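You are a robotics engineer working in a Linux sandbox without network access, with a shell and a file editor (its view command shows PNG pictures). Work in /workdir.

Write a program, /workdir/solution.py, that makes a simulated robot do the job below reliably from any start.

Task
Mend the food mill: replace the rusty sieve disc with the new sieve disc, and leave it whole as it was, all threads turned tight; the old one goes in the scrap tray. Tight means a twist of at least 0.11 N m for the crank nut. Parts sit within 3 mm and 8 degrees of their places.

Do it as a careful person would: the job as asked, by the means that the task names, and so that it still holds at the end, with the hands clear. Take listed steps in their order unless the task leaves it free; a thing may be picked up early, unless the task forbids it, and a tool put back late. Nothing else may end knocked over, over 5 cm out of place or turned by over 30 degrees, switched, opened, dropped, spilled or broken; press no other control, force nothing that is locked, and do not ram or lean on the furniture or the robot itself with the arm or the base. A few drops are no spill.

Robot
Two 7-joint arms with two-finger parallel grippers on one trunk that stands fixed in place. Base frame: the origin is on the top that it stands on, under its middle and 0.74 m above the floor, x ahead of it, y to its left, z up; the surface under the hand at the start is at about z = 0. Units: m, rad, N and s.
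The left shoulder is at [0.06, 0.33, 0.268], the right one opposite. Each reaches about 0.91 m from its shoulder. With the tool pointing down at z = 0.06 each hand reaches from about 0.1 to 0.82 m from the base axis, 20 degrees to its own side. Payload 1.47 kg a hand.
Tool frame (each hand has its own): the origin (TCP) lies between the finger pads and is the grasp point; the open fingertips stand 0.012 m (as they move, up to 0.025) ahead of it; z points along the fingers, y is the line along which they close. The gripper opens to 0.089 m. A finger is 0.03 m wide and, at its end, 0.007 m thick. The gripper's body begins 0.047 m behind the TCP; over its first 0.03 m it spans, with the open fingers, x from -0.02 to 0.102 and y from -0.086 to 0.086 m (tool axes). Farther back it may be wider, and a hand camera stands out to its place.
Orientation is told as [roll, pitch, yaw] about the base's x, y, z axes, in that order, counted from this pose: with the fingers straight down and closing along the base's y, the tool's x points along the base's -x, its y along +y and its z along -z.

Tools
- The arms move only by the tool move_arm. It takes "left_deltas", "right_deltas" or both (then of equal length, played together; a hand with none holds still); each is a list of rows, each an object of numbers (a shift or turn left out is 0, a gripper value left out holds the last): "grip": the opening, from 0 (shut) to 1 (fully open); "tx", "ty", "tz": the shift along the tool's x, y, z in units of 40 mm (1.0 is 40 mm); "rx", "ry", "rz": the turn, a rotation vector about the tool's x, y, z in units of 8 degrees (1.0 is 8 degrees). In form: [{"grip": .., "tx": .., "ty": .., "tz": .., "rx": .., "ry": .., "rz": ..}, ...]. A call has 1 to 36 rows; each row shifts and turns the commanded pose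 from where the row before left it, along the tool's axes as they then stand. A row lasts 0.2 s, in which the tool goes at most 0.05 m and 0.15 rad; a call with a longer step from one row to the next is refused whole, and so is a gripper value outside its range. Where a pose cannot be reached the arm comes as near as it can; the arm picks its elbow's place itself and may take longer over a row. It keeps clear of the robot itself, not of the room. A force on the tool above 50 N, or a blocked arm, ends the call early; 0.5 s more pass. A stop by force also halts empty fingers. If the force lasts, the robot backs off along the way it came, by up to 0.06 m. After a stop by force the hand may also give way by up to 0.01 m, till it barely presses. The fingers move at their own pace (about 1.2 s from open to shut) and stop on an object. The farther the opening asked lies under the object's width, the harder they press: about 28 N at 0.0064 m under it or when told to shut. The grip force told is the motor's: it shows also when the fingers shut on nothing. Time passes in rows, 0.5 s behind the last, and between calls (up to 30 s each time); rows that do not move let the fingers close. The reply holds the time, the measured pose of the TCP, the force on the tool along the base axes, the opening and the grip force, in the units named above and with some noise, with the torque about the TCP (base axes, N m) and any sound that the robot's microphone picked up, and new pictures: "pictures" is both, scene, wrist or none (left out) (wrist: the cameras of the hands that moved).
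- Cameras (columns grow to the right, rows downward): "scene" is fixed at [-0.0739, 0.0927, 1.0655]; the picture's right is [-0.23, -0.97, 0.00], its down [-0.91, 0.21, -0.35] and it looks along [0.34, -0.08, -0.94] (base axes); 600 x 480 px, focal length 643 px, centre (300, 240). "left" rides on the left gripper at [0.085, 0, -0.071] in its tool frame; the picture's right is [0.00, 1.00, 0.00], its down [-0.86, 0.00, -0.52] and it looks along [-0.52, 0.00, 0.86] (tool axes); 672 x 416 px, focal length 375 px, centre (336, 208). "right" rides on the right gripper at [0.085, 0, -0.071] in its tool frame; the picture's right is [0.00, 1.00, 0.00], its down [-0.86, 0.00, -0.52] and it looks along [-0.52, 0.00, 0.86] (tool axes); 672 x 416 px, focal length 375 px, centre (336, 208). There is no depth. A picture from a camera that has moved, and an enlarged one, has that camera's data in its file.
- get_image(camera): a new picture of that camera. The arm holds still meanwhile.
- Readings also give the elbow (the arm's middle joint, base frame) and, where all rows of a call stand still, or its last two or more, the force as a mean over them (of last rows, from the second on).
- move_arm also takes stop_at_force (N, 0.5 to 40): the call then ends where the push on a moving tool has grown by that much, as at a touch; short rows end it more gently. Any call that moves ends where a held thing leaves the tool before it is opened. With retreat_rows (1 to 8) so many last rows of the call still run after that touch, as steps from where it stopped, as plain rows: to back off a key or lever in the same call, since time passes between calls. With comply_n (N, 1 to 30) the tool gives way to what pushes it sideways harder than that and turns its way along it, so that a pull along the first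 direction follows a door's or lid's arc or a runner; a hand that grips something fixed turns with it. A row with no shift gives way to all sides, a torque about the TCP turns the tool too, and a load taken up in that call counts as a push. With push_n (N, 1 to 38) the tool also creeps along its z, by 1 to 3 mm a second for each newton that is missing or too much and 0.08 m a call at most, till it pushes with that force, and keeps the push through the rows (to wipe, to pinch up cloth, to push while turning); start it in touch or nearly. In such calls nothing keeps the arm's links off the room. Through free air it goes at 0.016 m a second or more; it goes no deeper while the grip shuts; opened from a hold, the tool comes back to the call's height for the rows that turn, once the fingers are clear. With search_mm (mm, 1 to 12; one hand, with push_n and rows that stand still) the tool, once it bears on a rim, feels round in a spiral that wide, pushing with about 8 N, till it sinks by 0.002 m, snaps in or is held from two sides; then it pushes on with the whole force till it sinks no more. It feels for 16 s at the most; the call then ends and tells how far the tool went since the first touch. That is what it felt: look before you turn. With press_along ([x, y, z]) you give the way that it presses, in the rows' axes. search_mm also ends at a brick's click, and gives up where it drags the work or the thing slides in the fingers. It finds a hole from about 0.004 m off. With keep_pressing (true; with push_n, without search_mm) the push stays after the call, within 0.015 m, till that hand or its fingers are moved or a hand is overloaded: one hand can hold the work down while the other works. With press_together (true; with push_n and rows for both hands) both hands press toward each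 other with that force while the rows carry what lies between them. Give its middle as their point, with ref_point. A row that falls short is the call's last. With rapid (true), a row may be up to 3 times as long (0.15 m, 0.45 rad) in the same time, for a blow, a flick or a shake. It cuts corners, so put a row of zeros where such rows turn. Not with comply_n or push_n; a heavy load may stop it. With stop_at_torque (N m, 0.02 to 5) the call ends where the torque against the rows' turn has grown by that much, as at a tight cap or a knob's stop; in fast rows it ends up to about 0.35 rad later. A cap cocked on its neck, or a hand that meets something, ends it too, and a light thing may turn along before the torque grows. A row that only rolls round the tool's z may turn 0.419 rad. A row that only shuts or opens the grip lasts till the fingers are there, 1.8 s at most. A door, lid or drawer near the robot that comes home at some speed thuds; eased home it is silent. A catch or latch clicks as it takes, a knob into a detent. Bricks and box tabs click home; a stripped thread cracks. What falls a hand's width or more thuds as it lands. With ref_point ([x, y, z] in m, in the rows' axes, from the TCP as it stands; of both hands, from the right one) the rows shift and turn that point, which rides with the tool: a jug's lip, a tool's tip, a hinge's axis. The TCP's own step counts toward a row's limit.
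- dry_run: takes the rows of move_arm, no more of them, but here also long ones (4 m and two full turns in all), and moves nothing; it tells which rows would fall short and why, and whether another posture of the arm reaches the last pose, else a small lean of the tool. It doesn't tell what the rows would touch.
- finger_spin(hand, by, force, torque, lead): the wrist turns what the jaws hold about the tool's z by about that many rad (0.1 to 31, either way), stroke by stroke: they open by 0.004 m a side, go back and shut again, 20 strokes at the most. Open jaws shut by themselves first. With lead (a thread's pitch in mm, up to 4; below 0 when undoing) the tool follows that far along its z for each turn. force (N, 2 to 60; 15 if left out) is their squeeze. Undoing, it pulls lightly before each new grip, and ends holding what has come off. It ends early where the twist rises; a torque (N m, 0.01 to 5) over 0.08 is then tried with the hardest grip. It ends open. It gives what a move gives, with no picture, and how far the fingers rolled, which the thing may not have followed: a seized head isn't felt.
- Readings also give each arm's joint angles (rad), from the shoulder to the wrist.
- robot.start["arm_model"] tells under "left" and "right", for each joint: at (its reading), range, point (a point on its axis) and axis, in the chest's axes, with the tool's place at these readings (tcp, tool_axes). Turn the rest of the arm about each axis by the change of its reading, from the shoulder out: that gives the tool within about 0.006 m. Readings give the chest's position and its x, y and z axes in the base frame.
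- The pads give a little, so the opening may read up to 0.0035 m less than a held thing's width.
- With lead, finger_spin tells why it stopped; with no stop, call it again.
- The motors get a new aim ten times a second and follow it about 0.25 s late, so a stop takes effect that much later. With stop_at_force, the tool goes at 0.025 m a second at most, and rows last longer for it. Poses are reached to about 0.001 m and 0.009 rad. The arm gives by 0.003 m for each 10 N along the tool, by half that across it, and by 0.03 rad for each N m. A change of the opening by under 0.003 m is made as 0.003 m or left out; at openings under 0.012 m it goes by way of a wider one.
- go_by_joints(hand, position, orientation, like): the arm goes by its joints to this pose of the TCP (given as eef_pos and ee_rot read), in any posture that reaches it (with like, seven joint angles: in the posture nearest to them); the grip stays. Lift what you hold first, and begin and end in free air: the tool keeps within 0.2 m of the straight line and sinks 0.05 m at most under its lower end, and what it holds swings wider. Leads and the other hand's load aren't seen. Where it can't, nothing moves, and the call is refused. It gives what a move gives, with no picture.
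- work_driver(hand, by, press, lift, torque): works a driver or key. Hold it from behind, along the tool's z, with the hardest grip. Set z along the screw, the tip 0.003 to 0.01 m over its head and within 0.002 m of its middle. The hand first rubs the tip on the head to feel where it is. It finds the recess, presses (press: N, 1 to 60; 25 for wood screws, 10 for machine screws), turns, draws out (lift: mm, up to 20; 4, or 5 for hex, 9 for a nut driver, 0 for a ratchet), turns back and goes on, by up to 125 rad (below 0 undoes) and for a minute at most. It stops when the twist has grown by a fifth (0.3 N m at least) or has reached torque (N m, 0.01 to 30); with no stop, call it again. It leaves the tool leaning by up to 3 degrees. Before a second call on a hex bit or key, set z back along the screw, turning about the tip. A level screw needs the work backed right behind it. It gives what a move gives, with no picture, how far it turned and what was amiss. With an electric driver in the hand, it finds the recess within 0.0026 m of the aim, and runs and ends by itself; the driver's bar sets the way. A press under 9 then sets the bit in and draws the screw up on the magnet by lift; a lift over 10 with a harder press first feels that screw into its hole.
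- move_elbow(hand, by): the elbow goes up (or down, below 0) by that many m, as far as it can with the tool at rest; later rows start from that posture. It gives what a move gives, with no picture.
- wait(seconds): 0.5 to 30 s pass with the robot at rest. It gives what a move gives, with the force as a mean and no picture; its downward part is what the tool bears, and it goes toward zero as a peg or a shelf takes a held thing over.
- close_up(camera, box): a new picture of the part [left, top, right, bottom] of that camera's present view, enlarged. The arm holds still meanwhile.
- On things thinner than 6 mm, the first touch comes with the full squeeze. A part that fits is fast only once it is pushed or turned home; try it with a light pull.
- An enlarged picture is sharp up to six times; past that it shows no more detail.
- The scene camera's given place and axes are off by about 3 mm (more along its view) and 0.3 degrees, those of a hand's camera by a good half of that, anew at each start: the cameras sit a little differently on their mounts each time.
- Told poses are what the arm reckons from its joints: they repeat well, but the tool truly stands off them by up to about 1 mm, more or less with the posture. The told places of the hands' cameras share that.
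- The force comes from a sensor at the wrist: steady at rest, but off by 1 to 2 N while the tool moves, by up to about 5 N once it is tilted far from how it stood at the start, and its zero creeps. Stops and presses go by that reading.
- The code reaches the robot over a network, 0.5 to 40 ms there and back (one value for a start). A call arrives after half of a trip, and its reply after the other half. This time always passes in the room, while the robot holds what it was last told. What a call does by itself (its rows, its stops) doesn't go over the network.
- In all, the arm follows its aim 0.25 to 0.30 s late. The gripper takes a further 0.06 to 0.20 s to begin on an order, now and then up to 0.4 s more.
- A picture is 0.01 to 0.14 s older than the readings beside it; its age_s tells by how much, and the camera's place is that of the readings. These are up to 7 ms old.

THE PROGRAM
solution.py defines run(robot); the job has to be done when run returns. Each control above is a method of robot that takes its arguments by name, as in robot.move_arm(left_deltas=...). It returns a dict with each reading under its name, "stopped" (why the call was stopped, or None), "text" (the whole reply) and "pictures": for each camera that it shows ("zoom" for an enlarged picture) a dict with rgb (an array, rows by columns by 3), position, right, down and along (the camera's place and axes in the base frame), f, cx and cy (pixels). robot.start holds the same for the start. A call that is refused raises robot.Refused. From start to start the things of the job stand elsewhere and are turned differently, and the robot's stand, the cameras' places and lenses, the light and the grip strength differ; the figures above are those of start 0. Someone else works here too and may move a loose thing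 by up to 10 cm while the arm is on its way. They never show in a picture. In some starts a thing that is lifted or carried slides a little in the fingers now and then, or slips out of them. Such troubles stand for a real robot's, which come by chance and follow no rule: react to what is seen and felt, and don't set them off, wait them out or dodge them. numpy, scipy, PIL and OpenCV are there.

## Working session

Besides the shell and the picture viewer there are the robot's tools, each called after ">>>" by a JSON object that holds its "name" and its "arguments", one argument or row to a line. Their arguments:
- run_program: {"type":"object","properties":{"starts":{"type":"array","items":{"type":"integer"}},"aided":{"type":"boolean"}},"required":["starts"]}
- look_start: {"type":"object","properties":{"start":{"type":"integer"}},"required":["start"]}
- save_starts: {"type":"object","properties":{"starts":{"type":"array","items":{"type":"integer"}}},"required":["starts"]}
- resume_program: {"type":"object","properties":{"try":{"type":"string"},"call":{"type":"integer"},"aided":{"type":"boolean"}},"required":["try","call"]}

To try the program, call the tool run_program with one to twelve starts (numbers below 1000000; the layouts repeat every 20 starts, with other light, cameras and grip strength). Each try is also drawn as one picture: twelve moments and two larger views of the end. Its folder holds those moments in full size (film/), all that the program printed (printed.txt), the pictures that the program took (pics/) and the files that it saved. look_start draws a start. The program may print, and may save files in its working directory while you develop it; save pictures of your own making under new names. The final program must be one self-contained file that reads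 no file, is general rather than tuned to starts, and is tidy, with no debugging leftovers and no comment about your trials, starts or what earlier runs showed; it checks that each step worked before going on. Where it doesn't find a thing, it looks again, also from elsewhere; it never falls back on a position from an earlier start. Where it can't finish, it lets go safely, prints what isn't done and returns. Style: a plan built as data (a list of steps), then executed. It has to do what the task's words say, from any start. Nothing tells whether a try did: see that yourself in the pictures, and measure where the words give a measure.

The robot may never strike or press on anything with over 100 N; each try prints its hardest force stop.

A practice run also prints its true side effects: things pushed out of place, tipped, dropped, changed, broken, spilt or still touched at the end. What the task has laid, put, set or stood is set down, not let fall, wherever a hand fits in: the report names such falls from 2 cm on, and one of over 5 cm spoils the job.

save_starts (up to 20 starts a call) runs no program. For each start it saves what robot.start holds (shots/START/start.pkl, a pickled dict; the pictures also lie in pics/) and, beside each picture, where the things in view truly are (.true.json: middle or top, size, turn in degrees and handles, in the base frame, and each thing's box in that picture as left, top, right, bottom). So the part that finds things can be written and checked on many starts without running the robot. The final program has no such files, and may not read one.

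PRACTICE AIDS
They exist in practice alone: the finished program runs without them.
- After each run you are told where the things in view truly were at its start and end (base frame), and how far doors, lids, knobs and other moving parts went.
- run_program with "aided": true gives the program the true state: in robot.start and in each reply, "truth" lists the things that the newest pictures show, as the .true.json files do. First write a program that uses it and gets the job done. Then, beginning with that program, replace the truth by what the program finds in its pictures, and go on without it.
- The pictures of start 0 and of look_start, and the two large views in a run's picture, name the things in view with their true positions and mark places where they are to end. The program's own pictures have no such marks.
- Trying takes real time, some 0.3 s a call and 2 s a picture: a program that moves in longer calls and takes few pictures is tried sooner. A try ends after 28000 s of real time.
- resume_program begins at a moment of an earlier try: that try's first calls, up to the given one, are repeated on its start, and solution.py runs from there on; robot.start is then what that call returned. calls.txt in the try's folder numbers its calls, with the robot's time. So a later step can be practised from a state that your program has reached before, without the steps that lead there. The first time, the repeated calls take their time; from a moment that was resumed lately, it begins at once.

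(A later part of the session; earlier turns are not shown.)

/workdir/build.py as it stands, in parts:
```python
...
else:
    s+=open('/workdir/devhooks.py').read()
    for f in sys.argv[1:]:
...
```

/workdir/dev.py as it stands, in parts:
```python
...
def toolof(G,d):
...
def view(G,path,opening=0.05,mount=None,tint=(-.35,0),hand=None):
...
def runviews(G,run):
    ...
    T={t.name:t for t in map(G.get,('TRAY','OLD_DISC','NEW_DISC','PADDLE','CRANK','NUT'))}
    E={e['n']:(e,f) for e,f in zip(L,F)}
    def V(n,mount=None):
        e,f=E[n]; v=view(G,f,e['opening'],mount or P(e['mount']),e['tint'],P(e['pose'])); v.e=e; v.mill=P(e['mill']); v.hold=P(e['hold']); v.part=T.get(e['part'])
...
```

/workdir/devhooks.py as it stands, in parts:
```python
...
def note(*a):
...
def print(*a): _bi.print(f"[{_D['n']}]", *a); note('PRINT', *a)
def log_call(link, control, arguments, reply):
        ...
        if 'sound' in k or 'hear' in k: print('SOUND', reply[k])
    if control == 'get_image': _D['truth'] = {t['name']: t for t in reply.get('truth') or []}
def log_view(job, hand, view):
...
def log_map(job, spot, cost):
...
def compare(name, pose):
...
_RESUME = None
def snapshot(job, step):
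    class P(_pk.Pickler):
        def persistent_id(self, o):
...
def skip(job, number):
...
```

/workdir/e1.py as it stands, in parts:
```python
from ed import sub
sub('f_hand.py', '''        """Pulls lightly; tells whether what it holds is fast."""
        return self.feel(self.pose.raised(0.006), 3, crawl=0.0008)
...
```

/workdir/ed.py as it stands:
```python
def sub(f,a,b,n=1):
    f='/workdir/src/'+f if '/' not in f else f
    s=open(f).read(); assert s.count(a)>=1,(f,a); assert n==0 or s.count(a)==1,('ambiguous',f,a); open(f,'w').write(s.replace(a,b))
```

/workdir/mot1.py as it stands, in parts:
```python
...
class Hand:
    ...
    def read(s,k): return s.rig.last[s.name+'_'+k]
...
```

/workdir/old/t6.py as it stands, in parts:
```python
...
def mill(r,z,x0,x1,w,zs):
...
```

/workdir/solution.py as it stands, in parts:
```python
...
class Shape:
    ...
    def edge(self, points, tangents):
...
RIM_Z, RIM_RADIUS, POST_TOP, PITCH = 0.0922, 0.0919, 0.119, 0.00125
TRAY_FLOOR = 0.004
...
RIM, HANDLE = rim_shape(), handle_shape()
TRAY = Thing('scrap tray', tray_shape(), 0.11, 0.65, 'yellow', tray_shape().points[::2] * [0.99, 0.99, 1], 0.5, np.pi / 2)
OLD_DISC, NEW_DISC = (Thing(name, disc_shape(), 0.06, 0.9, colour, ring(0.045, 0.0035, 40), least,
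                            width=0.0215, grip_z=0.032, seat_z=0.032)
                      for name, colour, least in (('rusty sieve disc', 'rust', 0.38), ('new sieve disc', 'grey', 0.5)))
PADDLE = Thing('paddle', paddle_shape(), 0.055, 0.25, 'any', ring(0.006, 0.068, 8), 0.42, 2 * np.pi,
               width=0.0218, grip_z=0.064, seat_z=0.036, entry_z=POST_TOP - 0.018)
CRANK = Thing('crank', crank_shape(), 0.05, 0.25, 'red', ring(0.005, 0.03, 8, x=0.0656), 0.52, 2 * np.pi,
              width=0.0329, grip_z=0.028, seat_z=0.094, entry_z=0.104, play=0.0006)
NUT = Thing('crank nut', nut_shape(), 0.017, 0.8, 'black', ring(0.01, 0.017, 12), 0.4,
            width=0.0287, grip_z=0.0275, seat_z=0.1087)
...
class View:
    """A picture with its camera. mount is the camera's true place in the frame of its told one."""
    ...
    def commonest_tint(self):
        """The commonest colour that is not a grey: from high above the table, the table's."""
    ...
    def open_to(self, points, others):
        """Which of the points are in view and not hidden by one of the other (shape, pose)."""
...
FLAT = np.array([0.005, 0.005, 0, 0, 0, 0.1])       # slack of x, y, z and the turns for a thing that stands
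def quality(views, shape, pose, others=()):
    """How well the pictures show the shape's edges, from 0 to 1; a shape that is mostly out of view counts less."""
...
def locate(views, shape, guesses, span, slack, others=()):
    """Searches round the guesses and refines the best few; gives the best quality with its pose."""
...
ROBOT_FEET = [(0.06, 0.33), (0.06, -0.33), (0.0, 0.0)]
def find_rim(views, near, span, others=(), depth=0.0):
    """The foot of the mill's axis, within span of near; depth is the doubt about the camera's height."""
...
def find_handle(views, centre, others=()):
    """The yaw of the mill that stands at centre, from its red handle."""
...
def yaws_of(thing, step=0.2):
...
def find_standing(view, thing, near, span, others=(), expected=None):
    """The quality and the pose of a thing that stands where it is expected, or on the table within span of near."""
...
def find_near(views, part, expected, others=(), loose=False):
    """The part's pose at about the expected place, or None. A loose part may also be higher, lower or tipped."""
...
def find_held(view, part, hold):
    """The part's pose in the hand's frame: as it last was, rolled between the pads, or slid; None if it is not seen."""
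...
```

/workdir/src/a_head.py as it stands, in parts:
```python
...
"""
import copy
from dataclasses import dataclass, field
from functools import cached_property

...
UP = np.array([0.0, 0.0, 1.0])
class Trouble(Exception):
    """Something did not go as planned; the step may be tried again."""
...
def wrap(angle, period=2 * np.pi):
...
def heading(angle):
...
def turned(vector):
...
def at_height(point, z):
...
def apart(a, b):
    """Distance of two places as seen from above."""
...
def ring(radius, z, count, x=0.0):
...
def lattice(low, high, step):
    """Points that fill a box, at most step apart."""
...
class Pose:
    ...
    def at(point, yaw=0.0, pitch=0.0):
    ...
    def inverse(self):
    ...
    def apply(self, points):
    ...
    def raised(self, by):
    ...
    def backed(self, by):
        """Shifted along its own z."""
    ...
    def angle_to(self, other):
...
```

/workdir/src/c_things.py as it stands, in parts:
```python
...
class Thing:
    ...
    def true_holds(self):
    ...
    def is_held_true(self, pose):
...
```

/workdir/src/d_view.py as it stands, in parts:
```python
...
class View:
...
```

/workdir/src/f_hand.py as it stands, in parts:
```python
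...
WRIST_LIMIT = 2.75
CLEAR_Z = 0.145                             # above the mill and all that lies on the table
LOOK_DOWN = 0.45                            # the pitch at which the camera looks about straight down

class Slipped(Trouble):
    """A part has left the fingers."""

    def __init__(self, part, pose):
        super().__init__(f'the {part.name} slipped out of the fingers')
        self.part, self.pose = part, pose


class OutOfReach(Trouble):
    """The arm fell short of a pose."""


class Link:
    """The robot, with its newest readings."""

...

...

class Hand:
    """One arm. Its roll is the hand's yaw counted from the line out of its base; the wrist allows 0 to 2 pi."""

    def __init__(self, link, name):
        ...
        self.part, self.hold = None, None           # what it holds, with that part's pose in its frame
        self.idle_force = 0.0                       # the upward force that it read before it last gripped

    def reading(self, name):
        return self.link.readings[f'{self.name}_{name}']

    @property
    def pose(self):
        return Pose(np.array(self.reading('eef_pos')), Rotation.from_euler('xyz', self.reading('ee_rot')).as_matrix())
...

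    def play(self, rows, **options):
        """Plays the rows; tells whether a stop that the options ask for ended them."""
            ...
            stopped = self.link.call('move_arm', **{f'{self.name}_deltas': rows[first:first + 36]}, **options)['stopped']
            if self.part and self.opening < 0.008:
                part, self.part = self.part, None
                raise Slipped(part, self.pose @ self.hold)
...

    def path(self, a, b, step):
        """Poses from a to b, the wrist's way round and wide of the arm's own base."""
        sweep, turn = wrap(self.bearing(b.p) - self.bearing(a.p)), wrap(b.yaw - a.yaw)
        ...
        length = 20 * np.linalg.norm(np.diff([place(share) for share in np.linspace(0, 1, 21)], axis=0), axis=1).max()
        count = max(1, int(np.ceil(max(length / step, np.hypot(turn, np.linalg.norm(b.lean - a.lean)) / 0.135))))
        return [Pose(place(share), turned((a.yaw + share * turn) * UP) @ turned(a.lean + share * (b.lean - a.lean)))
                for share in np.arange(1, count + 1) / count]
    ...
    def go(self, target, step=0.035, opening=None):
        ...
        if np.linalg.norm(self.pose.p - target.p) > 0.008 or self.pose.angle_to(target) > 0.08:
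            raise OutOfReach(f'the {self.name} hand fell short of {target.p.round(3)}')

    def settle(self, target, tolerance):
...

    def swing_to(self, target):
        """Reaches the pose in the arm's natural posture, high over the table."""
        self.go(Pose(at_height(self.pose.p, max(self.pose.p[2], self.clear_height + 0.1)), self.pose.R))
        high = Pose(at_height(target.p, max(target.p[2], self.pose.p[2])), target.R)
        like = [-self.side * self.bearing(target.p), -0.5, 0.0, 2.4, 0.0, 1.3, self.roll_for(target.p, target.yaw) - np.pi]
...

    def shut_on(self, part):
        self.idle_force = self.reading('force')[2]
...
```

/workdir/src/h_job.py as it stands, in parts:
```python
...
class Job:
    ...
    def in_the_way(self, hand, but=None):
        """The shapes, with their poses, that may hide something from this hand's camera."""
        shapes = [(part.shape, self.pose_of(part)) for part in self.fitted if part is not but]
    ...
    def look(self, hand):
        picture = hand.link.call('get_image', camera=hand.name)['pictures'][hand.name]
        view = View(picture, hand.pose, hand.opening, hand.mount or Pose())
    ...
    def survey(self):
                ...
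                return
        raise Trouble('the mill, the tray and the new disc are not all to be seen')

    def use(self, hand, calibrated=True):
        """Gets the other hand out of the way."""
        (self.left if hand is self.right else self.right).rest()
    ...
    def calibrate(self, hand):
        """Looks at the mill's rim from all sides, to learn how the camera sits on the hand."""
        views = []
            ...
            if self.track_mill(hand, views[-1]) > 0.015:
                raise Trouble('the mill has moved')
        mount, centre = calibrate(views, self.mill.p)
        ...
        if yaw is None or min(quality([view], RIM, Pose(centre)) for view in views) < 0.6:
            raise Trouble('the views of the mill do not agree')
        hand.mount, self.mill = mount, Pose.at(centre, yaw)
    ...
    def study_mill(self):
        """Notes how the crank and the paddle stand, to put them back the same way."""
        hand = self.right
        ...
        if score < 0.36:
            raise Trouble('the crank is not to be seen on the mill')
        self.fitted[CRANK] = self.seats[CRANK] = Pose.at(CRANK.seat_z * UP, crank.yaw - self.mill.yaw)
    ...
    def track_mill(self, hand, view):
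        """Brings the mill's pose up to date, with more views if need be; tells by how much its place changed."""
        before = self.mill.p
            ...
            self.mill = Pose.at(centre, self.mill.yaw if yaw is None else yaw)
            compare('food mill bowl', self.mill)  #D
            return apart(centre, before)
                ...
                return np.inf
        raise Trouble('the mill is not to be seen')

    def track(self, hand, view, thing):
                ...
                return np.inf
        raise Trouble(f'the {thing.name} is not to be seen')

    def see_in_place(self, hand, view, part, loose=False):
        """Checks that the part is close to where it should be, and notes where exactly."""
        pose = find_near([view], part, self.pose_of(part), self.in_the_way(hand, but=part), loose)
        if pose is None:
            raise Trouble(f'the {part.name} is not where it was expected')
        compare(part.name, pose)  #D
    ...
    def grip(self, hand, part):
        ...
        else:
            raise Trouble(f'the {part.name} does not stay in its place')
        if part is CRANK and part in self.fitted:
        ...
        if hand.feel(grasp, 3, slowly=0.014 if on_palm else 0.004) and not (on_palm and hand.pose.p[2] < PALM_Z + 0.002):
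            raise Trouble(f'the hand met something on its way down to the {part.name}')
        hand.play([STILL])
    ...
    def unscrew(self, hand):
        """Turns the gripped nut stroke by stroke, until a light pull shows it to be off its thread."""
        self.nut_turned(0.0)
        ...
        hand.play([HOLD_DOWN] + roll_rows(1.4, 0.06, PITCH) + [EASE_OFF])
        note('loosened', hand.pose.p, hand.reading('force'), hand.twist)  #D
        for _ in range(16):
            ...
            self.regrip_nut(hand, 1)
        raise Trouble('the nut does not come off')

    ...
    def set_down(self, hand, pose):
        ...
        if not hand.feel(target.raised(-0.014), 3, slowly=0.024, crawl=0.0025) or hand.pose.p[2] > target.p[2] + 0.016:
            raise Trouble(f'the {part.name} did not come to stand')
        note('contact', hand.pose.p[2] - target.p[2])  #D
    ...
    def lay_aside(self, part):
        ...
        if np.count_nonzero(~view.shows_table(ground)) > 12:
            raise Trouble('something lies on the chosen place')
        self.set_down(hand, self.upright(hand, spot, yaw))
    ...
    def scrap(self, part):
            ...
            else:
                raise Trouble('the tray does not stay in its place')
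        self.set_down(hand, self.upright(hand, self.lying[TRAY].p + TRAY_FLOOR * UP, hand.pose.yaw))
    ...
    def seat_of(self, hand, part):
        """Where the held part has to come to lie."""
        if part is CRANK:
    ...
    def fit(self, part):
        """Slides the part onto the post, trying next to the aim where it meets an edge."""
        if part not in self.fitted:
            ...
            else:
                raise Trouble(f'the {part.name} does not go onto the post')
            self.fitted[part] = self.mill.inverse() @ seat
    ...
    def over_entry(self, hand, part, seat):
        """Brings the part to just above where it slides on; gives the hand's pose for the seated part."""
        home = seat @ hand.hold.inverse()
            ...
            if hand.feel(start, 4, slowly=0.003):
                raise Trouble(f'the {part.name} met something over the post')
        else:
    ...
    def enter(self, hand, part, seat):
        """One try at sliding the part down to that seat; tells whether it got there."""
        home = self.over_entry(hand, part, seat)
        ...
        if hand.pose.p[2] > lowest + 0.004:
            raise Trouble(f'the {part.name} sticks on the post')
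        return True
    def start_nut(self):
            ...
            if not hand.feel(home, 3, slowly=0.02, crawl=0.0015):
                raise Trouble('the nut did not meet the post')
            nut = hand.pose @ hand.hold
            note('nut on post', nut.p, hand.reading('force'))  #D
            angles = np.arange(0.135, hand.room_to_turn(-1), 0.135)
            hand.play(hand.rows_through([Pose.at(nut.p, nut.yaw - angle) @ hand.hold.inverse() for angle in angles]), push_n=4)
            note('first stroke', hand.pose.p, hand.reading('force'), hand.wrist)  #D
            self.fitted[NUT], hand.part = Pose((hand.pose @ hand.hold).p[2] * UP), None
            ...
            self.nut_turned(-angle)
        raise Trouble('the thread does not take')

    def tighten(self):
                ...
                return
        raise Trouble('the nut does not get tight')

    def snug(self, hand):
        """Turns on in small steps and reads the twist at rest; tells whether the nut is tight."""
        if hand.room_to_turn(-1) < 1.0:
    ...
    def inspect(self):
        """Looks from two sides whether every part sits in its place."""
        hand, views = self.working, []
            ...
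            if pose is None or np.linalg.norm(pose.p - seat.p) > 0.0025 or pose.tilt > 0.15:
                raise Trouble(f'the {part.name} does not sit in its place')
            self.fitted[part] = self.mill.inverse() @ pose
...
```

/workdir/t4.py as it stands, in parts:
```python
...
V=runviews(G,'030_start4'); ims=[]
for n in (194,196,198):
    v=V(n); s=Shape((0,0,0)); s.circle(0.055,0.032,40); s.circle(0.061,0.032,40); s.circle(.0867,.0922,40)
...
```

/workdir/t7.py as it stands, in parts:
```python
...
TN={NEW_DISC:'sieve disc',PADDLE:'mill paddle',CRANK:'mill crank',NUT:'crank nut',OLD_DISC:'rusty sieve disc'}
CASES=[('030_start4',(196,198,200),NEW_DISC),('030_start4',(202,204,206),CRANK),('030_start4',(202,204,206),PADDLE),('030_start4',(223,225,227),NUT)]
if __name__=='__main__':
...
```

View /workdir/a.png

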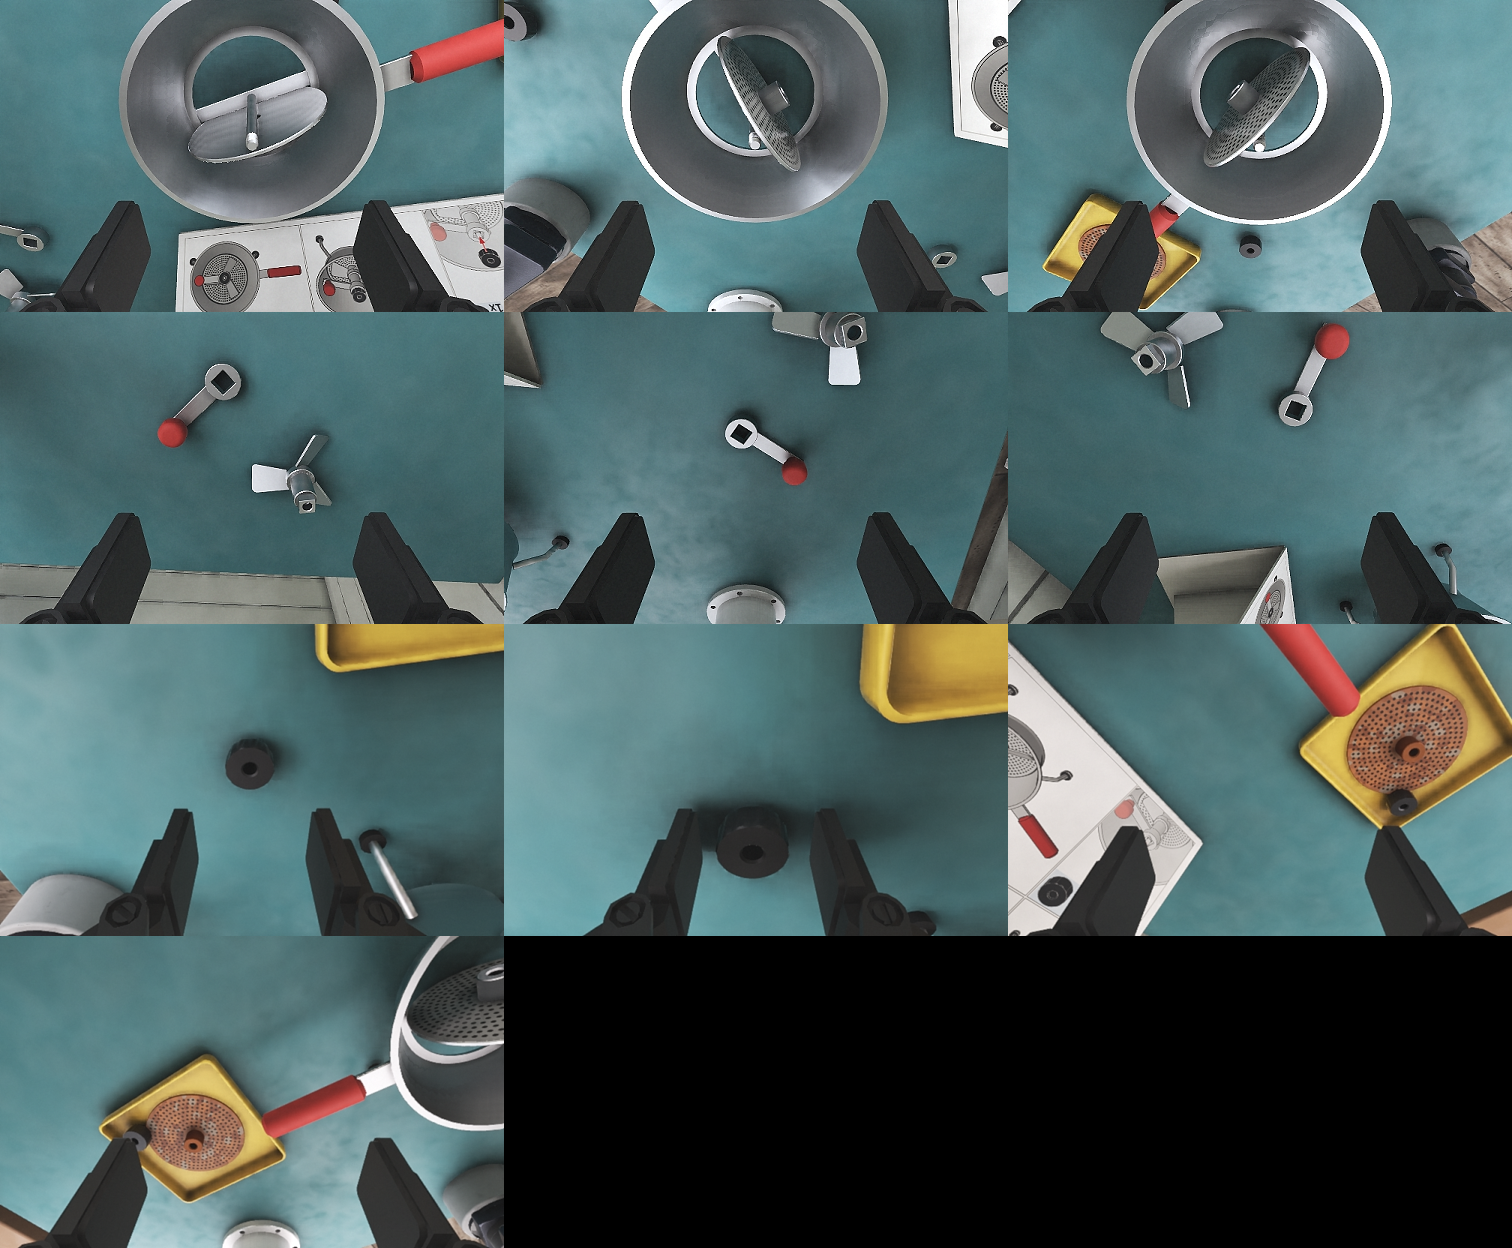

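```bash
cd /workdir; python3 - <<'E'
from ed import sub
sub('/workdir/dev.py',"    E={e['n']:(e,f) for e,f in zip(L,F)}\n","""    cams=[toolof(G,json.load(open(f[:-4]+'.json'))) for f in F]; E={}; k=0
    for e in L:
        while k<len(F) and (np.linalg.norm(cams[k].p-e['pose'][0])>0.004 or cams[k].angle_to(P(e['pose']))>0.03): k+=1
        if k<len(F): E[e['n']]=(e,F[k]); k+=1
""")
sub('/workdir/t7.py',"(196,198,200)","(194,196,198)")
sub('/workdir/t7.py',"(202,204,206)","(200,202,204)",0)
E
python3 t7.py
```

```text
     . anchors 45555
     . anchors 7174
     . fallen new sieve disc [(0.61, array([ 0.312, -0.032,  0.06 ]), 88), (0.48, array([ 0.306, -0.03 ,  0.034]), 173), (0.46, array([ 0.307, -0.03 ,  0.029]), 166), (0.45, array([ 0.301, -0.029,  0.025]), 167), (0.44, array([ 0.305, -0.03 ,  0.033]), 163), (0.44, array([ 0.302, -0.031,  0.039]), 169)]
new sieve disc 3 [0.322, -0.032, 0.059] 88 -> (array([ 0.3204, -0.0322,  0.0598]), np.float64(88.14800871944584)) 3.8 s
     . anchors 0
     . anchors 127
     . fallen crank [(0.84, array([ 0.373, -0.381, -0.   ]), 1), (0.84, array([ 0.373, -0.381, -0.   ]), 2), (0.84, array([ 0.373, -0.381, -0.   ]), 1), (0.81, array([ 0.372, -0.381, -0.   ]), 2)]
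crank 3 [0.35, -0.404, 0.017] 0 -> (array([ 0.3516, -0.4023,  0.0096]), np.float64(1.2477644617297647)) 1.8 s
     . anchors 0
     . anchors 2106
     . fallen paddle [(0.73, array([ 0.457, -0.475, -0.   ]), 0), (0.73, array([ 0.456, -0.475, -0.   ]), 0), (0.71, array([ 0.457, -0.475, -0.   ]), 1), (0.7, array([ 0.457, -0.475, -0.   ]), 0), (0.55, array([ 0.457, -0.475, -0.   ]), 0), (0.54, array([ 0.459, -0.477,  0.   ]), 3)]
paddle 3 [0.447, -0.477, 0.034] 0 -> (array([ 0.4565, -0.4752,  0.0299]), np.float64(0.09331311198554863)) 2.6 s
     . anchors 6810
     . anchors 188
     . fallen crank nut [(0.44, array([0.306, 0.023, 0.112]), 101), (0.44, array([0.293, 0.007, 0.082]), 97), (0.43, array([0.369, 0.043, 0.072]), 48), (0.42, array([0.379, 0.031, 0.07 ]), 48), (0.42, array([ 0.271, -0.024,  0.023]), 57), (0.42, array([0.336, 0.019, 0.103]), 81)]
crank nut 3 [0.342, 0.323, 0.014] 11 -> (array([0.3144, 0.0204, 0.1104]), np.float64(100.75434144072447)) 3.4 s
```

View /workdir/a.png

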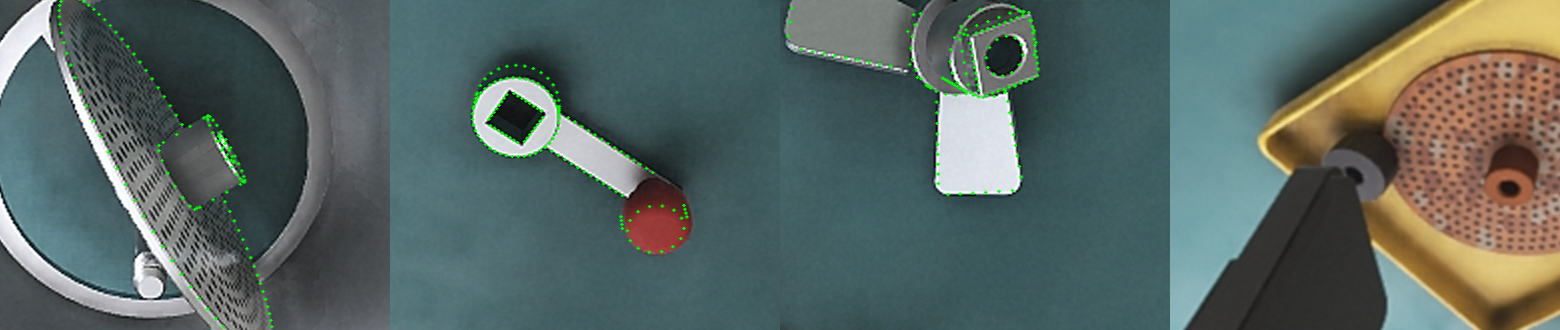

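```bash
cd /workdir; python3 - <<'E'
from ed import sub
s=open('src/f_hand.py').read()
a=s.index('class Slipped'); b=s.index('class Link')
s=s[:a]+'''class Slipped(Trouble):
    """A part has left the fingers."""

    def __init__(self, part, pose):
        super().__init__(f'the {part.name} slipped out of the fingers')
        self.part, self.pose = part, pose


class OutOfReach(Trouble):
    """The arm fell short of a pose."""


'''+s[b:]
open('src/f_hand.py','w').write(s)
sub('f_hand.py','''class Hand:
''','''def hull(opening):
    """Points that fill the fingers and cover the gripper's body and the wrist, in the hand's frame."""
    wrist = [ring(radius, z, 24) for radius, z in ((0.05, 0.13), (0.076, 0.2), (0.11, 0.215), (0.126, 0.25))]
    boxes = finger_boxes(opening) + [((-0.102, -0.086, z), (0.02, 0.086, z)) for z in (BODY_Z, 0.08)]
    return np.vstack([lattice(*box, 0.007) for box in boxes] + wrist)


def fits_round(points, width, opening):
    """Whether the fingers can come down round these points (hand's frame) and shut to the width."""
    x, y, z = points[:, 0], np.abs(points[:, 1]), points[:, 2]
    in_the_way = (x > -0.102) & (x < 0.02) & (y < 0.086) & (z > BODY_Z - 0.003)
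    for low, high in finger_boxes(opening)[:4]:
        in_the_way |= (np.abs(x) < high[0]) & (y > width / 2 + 0.002) & (y < high[1]) & (z > low[2])
    return not in_the_way.any()


class Hand:
''')
sub('f_hand.py','''CLEAR_Z = 0.145 ''','''BODY_Z, WRIST_Z = 0.047, 0.247              # where the gripper's body begins, and the wrist's middle, over the TCP
CLEAR_Z = 0.145 ''')
sub('f_hand.py','''        self.idle_force = 0.0                       # the upward force that it read before it last gripped
''','''        self.idle_force = 0.0                       # the upward force that it read before it last gripped
        self.gripped_width = 0.0                    # and the opening after that
        self.missed = []                            # poses that it fell short of
''')
sub('f_hand.py','''    def play(self, rows, **options):''','''    def strain(self, pose):
        """How awkward the pose is for the arm; from 1 on it is hardly in reach."""
        roll = self.roll_for(pose.p, pose.yaw)
        span = np.linalg.norm(pose.backed(WRIST_Z).p - self.base - 0.268 * UP)
        return 0.02 * abs(roll - self.easy_roll) + max(0.0, abs(roll - np.pi) - 2.45) + 10 * max(0.0, 0.22 - span, span - 0.66)

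    def discomfort(self, places):
        """How far places on the table lie outside the ring that is easy to reach, or behind the robot's trunk."""
        offsets = (places - self.base) * (1, 1, 0)
        reach = np.linalg.norm(offsets, axis=-1)
        past_trunk = np.linalg.norm(self.base + offsets * np.clip(-(offsets @ self.base) / (reach ** 2 + 1e-9), 0, 1)[..., None], axis=-1)
        return sum(np.maximum(0, excess) for excess in (0.28 - reach, reach - 0.58, 0.2 - past_trunk, 0.18 - places[..., 0]))

    def play(self, rows, **options):''')
sub('f_hand.py','''            if self.part and self.opening < 0.008:
''','''            if self.part and ('left the tool' in (stopped or '') or self.opening < min(0.008, self.gripped_width - 0.005)):
''')
sub('f_hand.py','''    def path(self, a, b, step):
        """Poses from a to b, the wrist's way round and wide of the arm's own base."""''','''    def path(self, a, b, step, most=np.inf):
        """Poses from a to b, the wrist's way round and wide of the arm's own base."""''')
sub('f_hand.py','''        count = max(1, int(np.ceil(max(length / step, np.hypot(turn, np.linalg.norm(b.lean - a.lean)) / 0.135))))
''','''        count = int(np.clip(np.ceil(max(length / step, (abs(turn) + np.linalg.norm(b.lean - a.lean)) / 0.14)), 1, most))
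''')
sub('f_hand.py','''> 0.08:
            raise OutOfReach''','''> 0.08:
            self.missed.append(target)
            raise OutOfReach''')
s=open('src/f_hand.py').read()
a=s.index('    @property\n    def clear_height'); b=s.index('    def swing_to')
s=s[:a]+'''    def lowest(self, R):
        """How far under the TCP the lowest point of the hand or of its part lies, in this attitude."""
        points = np.vstack([hull(0.04)] + ([self.hold.apply(self.part.shape.cloud)] if self.part else []))
        return float(-(points @ R[2]).min())

    def clear(self, pose):
        """The pose, raised if need be until the hand and its part pass over everything."""
        return Pose(at_height(pose.p, max(pose.p[2], CLEAR_Z + self.lowest(pose.R))), pose.R)

    def rise(self, by_feel=False):
        """Up to the clear height; a hand that leans first draws back along its fingers."""
        if not self.part and self.pose.tilt > 0.2 and self.pose.p[2] < 0.11:
            self.slide(self.pose.backed(0.05), 7, slowly=0.001)
        up = self.clear(self.pose)
        if up.p[2] < self.pose.p[2] + 0.006:
            return
        if not by_feel:
            self.go(up, step=0.02)
        elif not self.slide(up, 7, slowly=0.001):
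            raise Trouble(f'the {self.name} hand is caught')

    def route(self, target):
        """Poses at the clear height from here to over the target; a hand that leans far is carried upright."""
        ends = [self.clear(self.pose), self.clear(target)]
        upright = [self.clear(Pose.at(end.p, end.yaw)) for end in ends if end.tilt > 0.5]
        return ends[:1] + upright + ends[1:] if not self.is_near(target) else []

    def is_near(self, target):
        return apart(self.pose.p, target.p) < 0.02 and self.pose.angle_to(target) < 0.3

    def reaches(self, *targets):
        """Whether a dry run gets to the first pose and on through the others."""
        if any(apart(pose.p, targets[0].p) < 0.03 and pose.angle_to(targets[0]) < 0.25 for pose in self.missed):
            return False
        stops = [self.pose] + self.route(targets[0]) + list(targets)
        poses = [pose for a, b in zip(stops, stops[1:]) for pose in self.path(a, b, 0.08, most=6)]
        reply = self.link.call('dry_run', **{f'{self.name}_deltas': self.rows_through(poses)})
        return 'fall short' not in reply['text']

    def travel(self, target, opening=None):
        """Goes to the pose over whatever is in the way."""
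        if self.is_near(target):
            if opening is not None:
                self.play([grip_row(opening)])
        else:
            self.rise()
            for stop in self.route(target)[1:]:
                try:
                    self.go(stop, opening=opening)
                except OutOfReach:
                    self.swing_to(stop)
            if stop.p[2] == target.p[2]:
                return
        if target.p[2] < min(self.pose.p[2] - 0.01, self.clear(target).p[2]) and self.feel(target, 6, slowly=0.001):
            raise Trouble(f'the {self.name} hand met something on its way down')
        self.go(target, step=0.02)

'''+s[b:]
a=s.index('    def shut_on'); b=s.index('    def tug')
s=s[:a]+'''    def shut_on(self, part, width):
        self.idle_force = self.reading('force')[2]
        self.play([grip_row(0.0)])
        self.gripped_width = self.opening
        if abs(self.opening - width) > 0.0032:
            raise Trouble(f'the fingers shut to {self.opening} m, not on the {part.name}')

    def let_go(self):
        self.part = None
        self.play([grip_row(max(self.opening + 0.016, 0.038 if self.opening > 0.01 else 0.0))])

    def regrip(self, height, direction):
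        """Opens a little, winds the wrist back for a stroke in that direction and shuts again, upright at that height."""
        here = self.pose
        pads = here.apply(PADS)
        upright = Pose.at(at_height(pads, height), here.yaw) if here.tilt > 0.03 else Pose(at_height(here.p, height), here.R)
        self.play([grip_row(self.gripped_width + 0.01)] + self.rows_through(self.path(here, upright, 0.02))
                  + roll_rows(-direction * self.room_to_turn(-direction), 0.41) + [STILL, grip_row(0.0)])
        if abs(self.opening - self.gripped_width) > 0.004:
            raise Trouble(f'the {self.name} hand lost its grip')

'''+s[b:]
s=s.replace('''        self.go(Pose(at_height(self.pose.p, max(self.pose.p[2], self.clear_height + 0.1)), self.pose.R))
''','''        self.go(self.clear(self.pose.raised(-0.1)).raised(0.1))
''')
open('src/f_hand.py','w').write(s)
E
cat > src/g_table.py <<'E'
# ---------------------------------------------------------------- free room on the table

class Table:
    """A map of the places where the bare table, or a thing that is known, has been seen."""
    CELL = 0.01

    def __init__(self):
        self.grid = np.stack(np.meshgrid(np.arange(-0.1, 0.9, self.CELL), np.arange(-0.9, 0.9, self.CELL), [0]), -1)[:, :, 0]
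        self.known = np.zeros(self.grid.shape[:2], bool)

    def distance(self, point):
        return np.linalg.norm(self.grid[..., :2] - point[:2], axis=-1)

    def take_in(self, view):
        self.known |= view.shows_table(self.grid) & (self.distance(view.camera.p) < 1.5 * view.camera.p[2])

    def explain(self, circles):
        for centre, radius in circles:
            self.known |= self.distance(centre) < radius + 0.025

    def without_specks(self):
        return cv2.morphologyEx(self.known.astype(np.uint8), cv2.MORPH_CLOSE, np.ones((3, 3), np.uint8))

    def room(self, circles):
        """A function that gives, for points, the distance to the nearest circle or unknown place."""
        room = cv2.distanceTransform(self.without_specks(), cv2.DIST_L2, 5) * self.CELL
        for centre, radius in circles:
            room = np.minimum(room, self.distance(centre) - radius).astype(np.float32)
        return lambda points: sample(room, *np.moveaxis((points - self.grid[0, 0])[..., :2] / self.CELL, -1, 0))


class Relief:
    """The heights of the known things as seen from above, with ever wider margins. What is unknown may be tall."""
    CELL, TALL = 0.002, 0.27
    MARGINS, COSTS = (0.0, 0.004, 0.012, 0.03), np.array([0.4, 0.05, 0.02, 0.005])

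    def __init__(self, table, points):
        self.corner = table.grid[0, 0]
        unknown = 1 - cv2.resize(table.without_specks(), None, fx=table.CELL / self.CELL, fy=table.CELL / self.CELL)
        heights = np.zeros(unknown.shape, np.float32)
        columns, rows = np.clip(np.round(self.cells(points)).astype(int).T, 0, np.array(heights.shape)[::-1, None] - 1)
        np.maximum.at(heights, (rows, columns), points[:, 2])
        heights = cv2.morphologyEx(heights, cv2.MORPH_CLOSE, np.ones((3, 3), np.uint8))
        layers = []
        for margin in self.MARGINS:
            size = 2 * round(margin / self.CELL) + 1
            layer = np.maximum(heights, unknown * np.float32(self.TALL * (margin > 0.01)))
            layer = cv2.dilate(layer, cv2.getStructuringElement(cv2.MORPH_ELLIPSE, (size, size)))
            layers.append(layer + np.float32(margin) * (layer > 0.005))
        self.layers = np.dstack(layers)

    def cells(self, points):
        return (points - self.corner)[:, :2] / self.CELL

    def crowding(self, points):
        """The cost of a body that fills these points; infinite if it would run into something."""
        if points[:, 2].min() < -0.0005:
            return np.inf
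        counts = np.count_nonzero(sample(self.layers, *self.cells(points).T, nearest=True) > points[:, 2:], axis=0)
        return float(self.COSTS @ np.sqrt(counts)) if counts[0] <= 8 else np.inf


E
sed -n '/def swing_to/,/def rest/p' src/f_hand.py
```

```text
    def swing_to(self, target):
        """Reaches the pose in the arm's natural posture, high over the table."""
        self.go(self.clear(self.pose.raised(-0.1)).raised(0.1))
        high = Pose(at_height(target.p, max(target.p[2], self.pose.p[2])), target.R)
        like = [-self.side * self.bearing(target.p), -0.5, 0.0, 2.4, 0.0, 1.3, self.roll_for(target.p, target.yaw) - np.pi]
        try:
            self.link.call('go_by_joints', hand=self.name, position=high.p.tolist(), like=[float(angle) for angle in like],
                           orientation=Rotation.from_matrix(high.R).as_euler('xyz').tolist())
        except Trouble as trouble:
            raise OutOfReach(str(trouble)) from trouble
        self.go(target)

    def rest(self):
```

```bash
cd /workdir; python3 - <<'E'
from ed import sub
sub('f_hand.py','''        if self.is_near(target):
            if opening is not None:
                self.play([grip_row(opening)])
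        else:
            self.rise()
            for stop in self.route(target)[1:]:
                try:
                    self.go(stop, opening=opening)
                except OutOfReach:
                    self.swing_to(stop)
            if stop.p[2] == target.p[2]:
                return
''','''        if self.route(target):
            self.rise()
        stops = self.route(target)[1:]
        for stop in stops:
            try:
                self.go(stop, opening=opening)
            except OutOfReach:
                self.swing_to(stop)
        if stops and stops[-1].p[2] == target.p[2]:
            return
        if not stops and opening is not None:
            self.play([grip_row(opening)])
''')
sub('f_hand.py','''        ends = [self.clear(self.pose), self.clear(target)]
        upright = [self.clear(Pose.at(end.p, end.yaw)) for end in ends if end.tilt > 0.5]
        return ends[:1] + upright + ends[1:] if not self.is_near(target) else []

    def is_near(self, target):
        return apart(self.pose.p, target.p) < 0.02 and self.pose.angle_to(target) < 0.3
''','''        if apart(self.pose.p, target.p) < 0.02 and self.pose.angle_to(target) < 0.3:
            return []
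        first, last = self.clear(self.pose), self.clear(target)
        return [first] + [self.clear(Pose.at(end.p, end.yaw)) for end in (first, last) if end.tilt > 0.5] + [last]
''')
sub('f_hand.py','''shuts again, upright at that height."""
        here = self.pose
        pads = here.apply(PADS)
        upright = Pose.at(at_height(pads, height), here.yaw) if here.tilt > 0.03 else Pose(at_height(here.p, height), here.R)
        self.play([grip_row(self.gripped_width + 0.01)] + self.rows_through(self.path(here, upright, 0.02))
''','''shuts again at that height."""
        self.play([grip_row(self.gripped_width + 0.01), lift_row(height - self.pose.p[2])]
''')
sub('f_hand.py','''def hull(opening):''','''@cache
def hull(opening):''')
sub('a_head.py','import cached_property','import cache, cached_property')
E
python3 --version
git -C /workdir status >/dev/null 2>&1; mv src/h_job.py src/i_plan.py old/
cat > src/h_scene.py <<'E'
# ---------------------------------------------------------------- knowing what is where

VIEWPOINTS = [((0.38, 0.30), 0.5), ((0.33, 0.22), 1.4)]     # place, mirrored for the right hand, and roll
MORE_VIEWPOINTS = [((0.36, 0.02), 0.9), ((0.42, 0.42), 2.6), ((0.26, 0.1), 4.4)]
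SEARCH_PLACES = [(0.3, 0.0), (0.32, -0.35), (0.32, 0.35), (0.6, -0.3), (0.6, 0.3), (0.25, -0.62), (0.25, 0.62)]


def stands(pose):
    """Whether a thing stands upright on the table or on the tray's floor."""
    return pose.tilt < 0.12 and pose.p[2] < TRAY_FLOOR + 0.003


class Scene:
    """What is known of the things, and the ways of looking that keep it up to date."""

    def __init__(self, robot):
        link = Link(robot)
        self.left, self.right = Hand(link, 'left'), Hand(link, 'right')
        self.working = None     # the hand in use; the other one rests
        self.table = Table()
        self.mill = None        # its pose, with the origin on the table
        self.seats = {part: Pose(part.seat_z * UP) for part in (OLD_DISC, *STACK)}
        self.fitted = {}        # the parts on the post; their poses, like the seats, in the mill's frame
        self.lying = {}         # the poses of the loose things
        self.lost = {}          # the last known poses of the things that have to be looked for
        self.shunned = []       # places where something unknown lies

    def pose_of(self, thing):
        return self.mill @ self.fitted[thing] if thing in self.fitted else self.lying[thing]

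    def forget(self, thing):
        self.fitted.pop(thing, None)
        self.lying.pop(thing, None)

    def lose(self, thing, pose):
        self.forget(thing)
        self.lost[thing] = pose

    def put(self, thing, pose):
        """Notes where a thing is: on the post, standing, or however it has come to lie."""
        self.forget(thing)
        self.lost.pop(thing, None)
        if apart(pose.p, self.mill.p) < 0.004 and pose.tilt < 0.45 and pose.p[2] > 0.02:
            self.fitted[thing] = self.mill.inverse() @ pose
        elif stands(pose):
            self.lying[thing] = Pose.at(at_height(pose.p, TRAY_FLOOR * (thing is not TRAY and self.over_tray(pose.p))), pose.yaw)
        else:
            self.lying[thing] = pose

    def over_tray(self, point, margin=0.0):
        return bool(np.abs(self.lying[TRAY].inverse().apply(point)[:2]).max() < 0.078 - margin)

    def over_mill(self, point):
        return apart(point, self.mill.p) < RIM_RADIUS + 0.01

    def in_the_way(self, hand, but=None):
        """The shapes, with their poses, that may hide something from this hand's camera."""
        shapes = [(part.shape, self.pose_of(part)) for part in self.fitted if part is not but]
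        return shapes + [(RIM, self.mill)] + ([(hand.part.shape, hand.pose @ hand.hold)] if hand.part else [])

    def footprints(self, tall_only=False):
        circles = [(self.mill.p, RIM_RADIUS if tall_only else 0.11)]
        circles += [(self.mill.apply([-x, 0, 0]), 0.015) for x in (0.11, 0.14, 0.17, 0.195)]
        circles += [(place, 0.02) for place in self.shunned if not tall_only]
        return circles + [(pose.apply(thing.shape.middle), thing.radius) for thing, pose in self.lying.items() if thing is PADDLE or not tall_only]

    def relief(self, but=None):
        self.table.explain(self.footprints())
        clouds = [self.pose_of(thing).apply(thing.shape.cloud) for thing in (*self.fitted, *self.lying) if thing is not but]
        return Relief(self.table, np.vstack(clouds + [self.mill.apply(MILL_CLOUD)]))

    # -------- looking

    def look(self, hand):
        picture = hand.link.call('get_image', camera=hand.name)['pictures'][hand.name]
        view = View(picture, hand.pose, hand.opening, hand.mount or Pose())
        if hand.table_tint is None:
            hand.table_tint = view.commonest_tint()
        view.table_tint = hand.table_tint
        if not hand.part:
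            self.table.take_in(view)
        log_view(self, hand, view)  #D
        return view

    def view_from(self, hand, pose):
        """A view from that pose, or from as near to it as the arm gets."""
        with suppress(OutOfReach):
            hand.travel(pose, opening=None if hand.part else FULL_OPENING)
        return self.look(hand)

    def overviews(self, hand, viewpoints):
        return (self.view_from(hand, hand.over((x, y * hand.side), 0.42, roll, LOOK_DOWN)) for (x, y), roll in viewpoints)

    def views_round(self, hand, place, z):
        """Three views of the place, from different sides."""
        point = hand.base + np.clip(apart(place, hand.base), 0.26, 0.64) * heading(hand.bearing(place))
        rolls = (1.3, 3.1, 4.9) if hand.easy_roll < np.pi else (4.9, 3.1, 1.3)
        return (self.view_from(hand, hand.over(point, z, roll, 0.15 if z < 0.3 else 0.35)) for roll in rolls)

    def survey(self):
        views, middle = [], np.array([0.32, 0.0, 0.0])
        for viewpoints in (VIEWPOINTS, MORE_VIEWPOINTS):
            for hand in (self.left, self.right):
                self.use(hand, calibrated=False)
                views += self.overviews(hand, viewpoints)
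            centre = find_rim(views, middle, 0.4)
            yaw = None if centre is None else find_handle(views, centre)
            found = {thing: max((find_standing(view, thing, middle, 0.6) for view in views), key=lambda fit: fit[0])[1] for thing in (TRAY, NEW_DISC)}
            if yaw is not None and all(found.values()):
                self.mill, self.lying = Pose.at(centre, yaw), found
                self.table.explain(self.footprints())
                return
        raise Trouble('the mill, the tray and the new disc are not all to be seen')

    def use(self, hand, calibrated=True):
        """Gets the other hand out of the way."""
        (self.left if hand is self.right else self.right).rest()
        self.working = hand
        if calibrated and hand.mount is None:
            self.calibrate(hand)

    def calibrate(self, hand):
        """Looks at the mill's rim from all sides, to learn how the camera sits on the hand."""
        views = []
        for roll, z in ((0.8, 0.24), (2.35, 0.175), (3.9, 0.22), (5.45, 0.175)):
            hand.travel(hand.over(self.mill.p, z, roll), opening=0.05)
            views.append(self.look(hand))
            if self.track_mill(hand, views[-1]) > 0.015:
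                raise Trouble('the mill has moved')
        mount, centre = calibrate(views, self.mill.p)
        note('mount', hand.name, mount.p * 1e3, np.degrees(mount.lean), [round(quality([view], RIM, Pose(centre)), 2) for view in views])  #D
        yaw = find_handle(views, centre)
        if yaw is None or min(quality([view], RIM, Pose(centre)) for view in views) < 0.6:
            raise Trouble('the views of the mill do not agree')
        hand.mount, self.mill = mount, Pose.at(centre, yaw)
        return views

    def study_mill(self):
        """Notes how the crank and the paddle stand, to put them back the same way."""
        hand = self.right
        self.use(hand, calibrated=False)
        views = self.calibrate(hand)
        self.fitted = {part: self.seats[part] for part in (OLD_DISC, NUT)}
        guesses = [self.mill @ Pose.at(CRANK.seat_z * UP, yaw) for yaw in yaws_of(CRANK, 0.08)]
        score, crank = locate(views, CRANK.shape, guesses, (0.002, 0.002, 0), FLAT, self.in_the_way(hand))
        note('crank', score, crank.p, np.degrees(crank.yaw))  #D
        if score < 0.36:
            raise Trouble('the crank is not to be seen on the mill')
        self.fitted[CRANK] = self.seats[CRANK] = Pose.at(CRANK.seat_z * UP, crank.yaw - self.mill.yaw)
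        seats = [Pose.at(PADDLE.seat_z * UP, self.seats[CRANK].yaw + k * np.pi / 2) for k in range(4)]
        note('paddle', [round(quality(views, PADDLE.shape, self.mill @ seat, self.in_the_way(hand)), 2) for seat in seats])  #D
        self.seats[PADDLE] = max(seats, key=lambda seat: quality(views, PADDLE.shape, self.mill @ seat, self.in_the_way(hand)))
        self.fitted[PADDLE] = self.seats[PADDLE]

    def track_mill(self, hand, view):
        """Brings the mill's pose up to date, with more views if need be; tells by how much its place changed."""
        before = self.mill.p
        centre = find_rim([view], before, 0.014, self.in_the_way(hand), depth=0.0 if hand.mount else 0.007)
        if centre is not None:
            yaw = find_handle([view], centre, self.in_the_way(hand))
            self.mill = Pose.at(centre, self.mill.yaw if yaw is None else yaw)
            compare('food mill bowl', self.mill)  #D
            return apart(centre, before)
        for view in chain(self.views_round(hand, before, 0.32), self.overviews(hand, VIEWPOINTS + MORE_VIEWPOINTS)):
            centre = find_rim([view], before, 0.25, self.in_the_way(hand)[-1:])
            yaw = None if centre is None else find_handle([view], centre, self.in_the_way(hand)[-1:])
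            if yaw is not None:
                self.mill = Pose.at(centre, yaw)
                return np.inf
        raise Trouble('the mill is not to be seen')

    def track(self, hand, view, thing):
        """Brings the pose of a standing or fitted thing up to date; tells by how much it changed."""
        if thing in self.fitted:
            return self.track_mill(hand, view)
        before = self.lying[thing]
        _, pose = find_standing(view, thing, before.p, 0.16, self.in_the_way(hand), before)
        if pose is None:
            self.lose(thing, before)
            self.seek(thing)
            return np.inf
        compare(thing.name, pose)  #D
        self.lying[thing] = pose if thing.period else Pose(pose.p, before.R)
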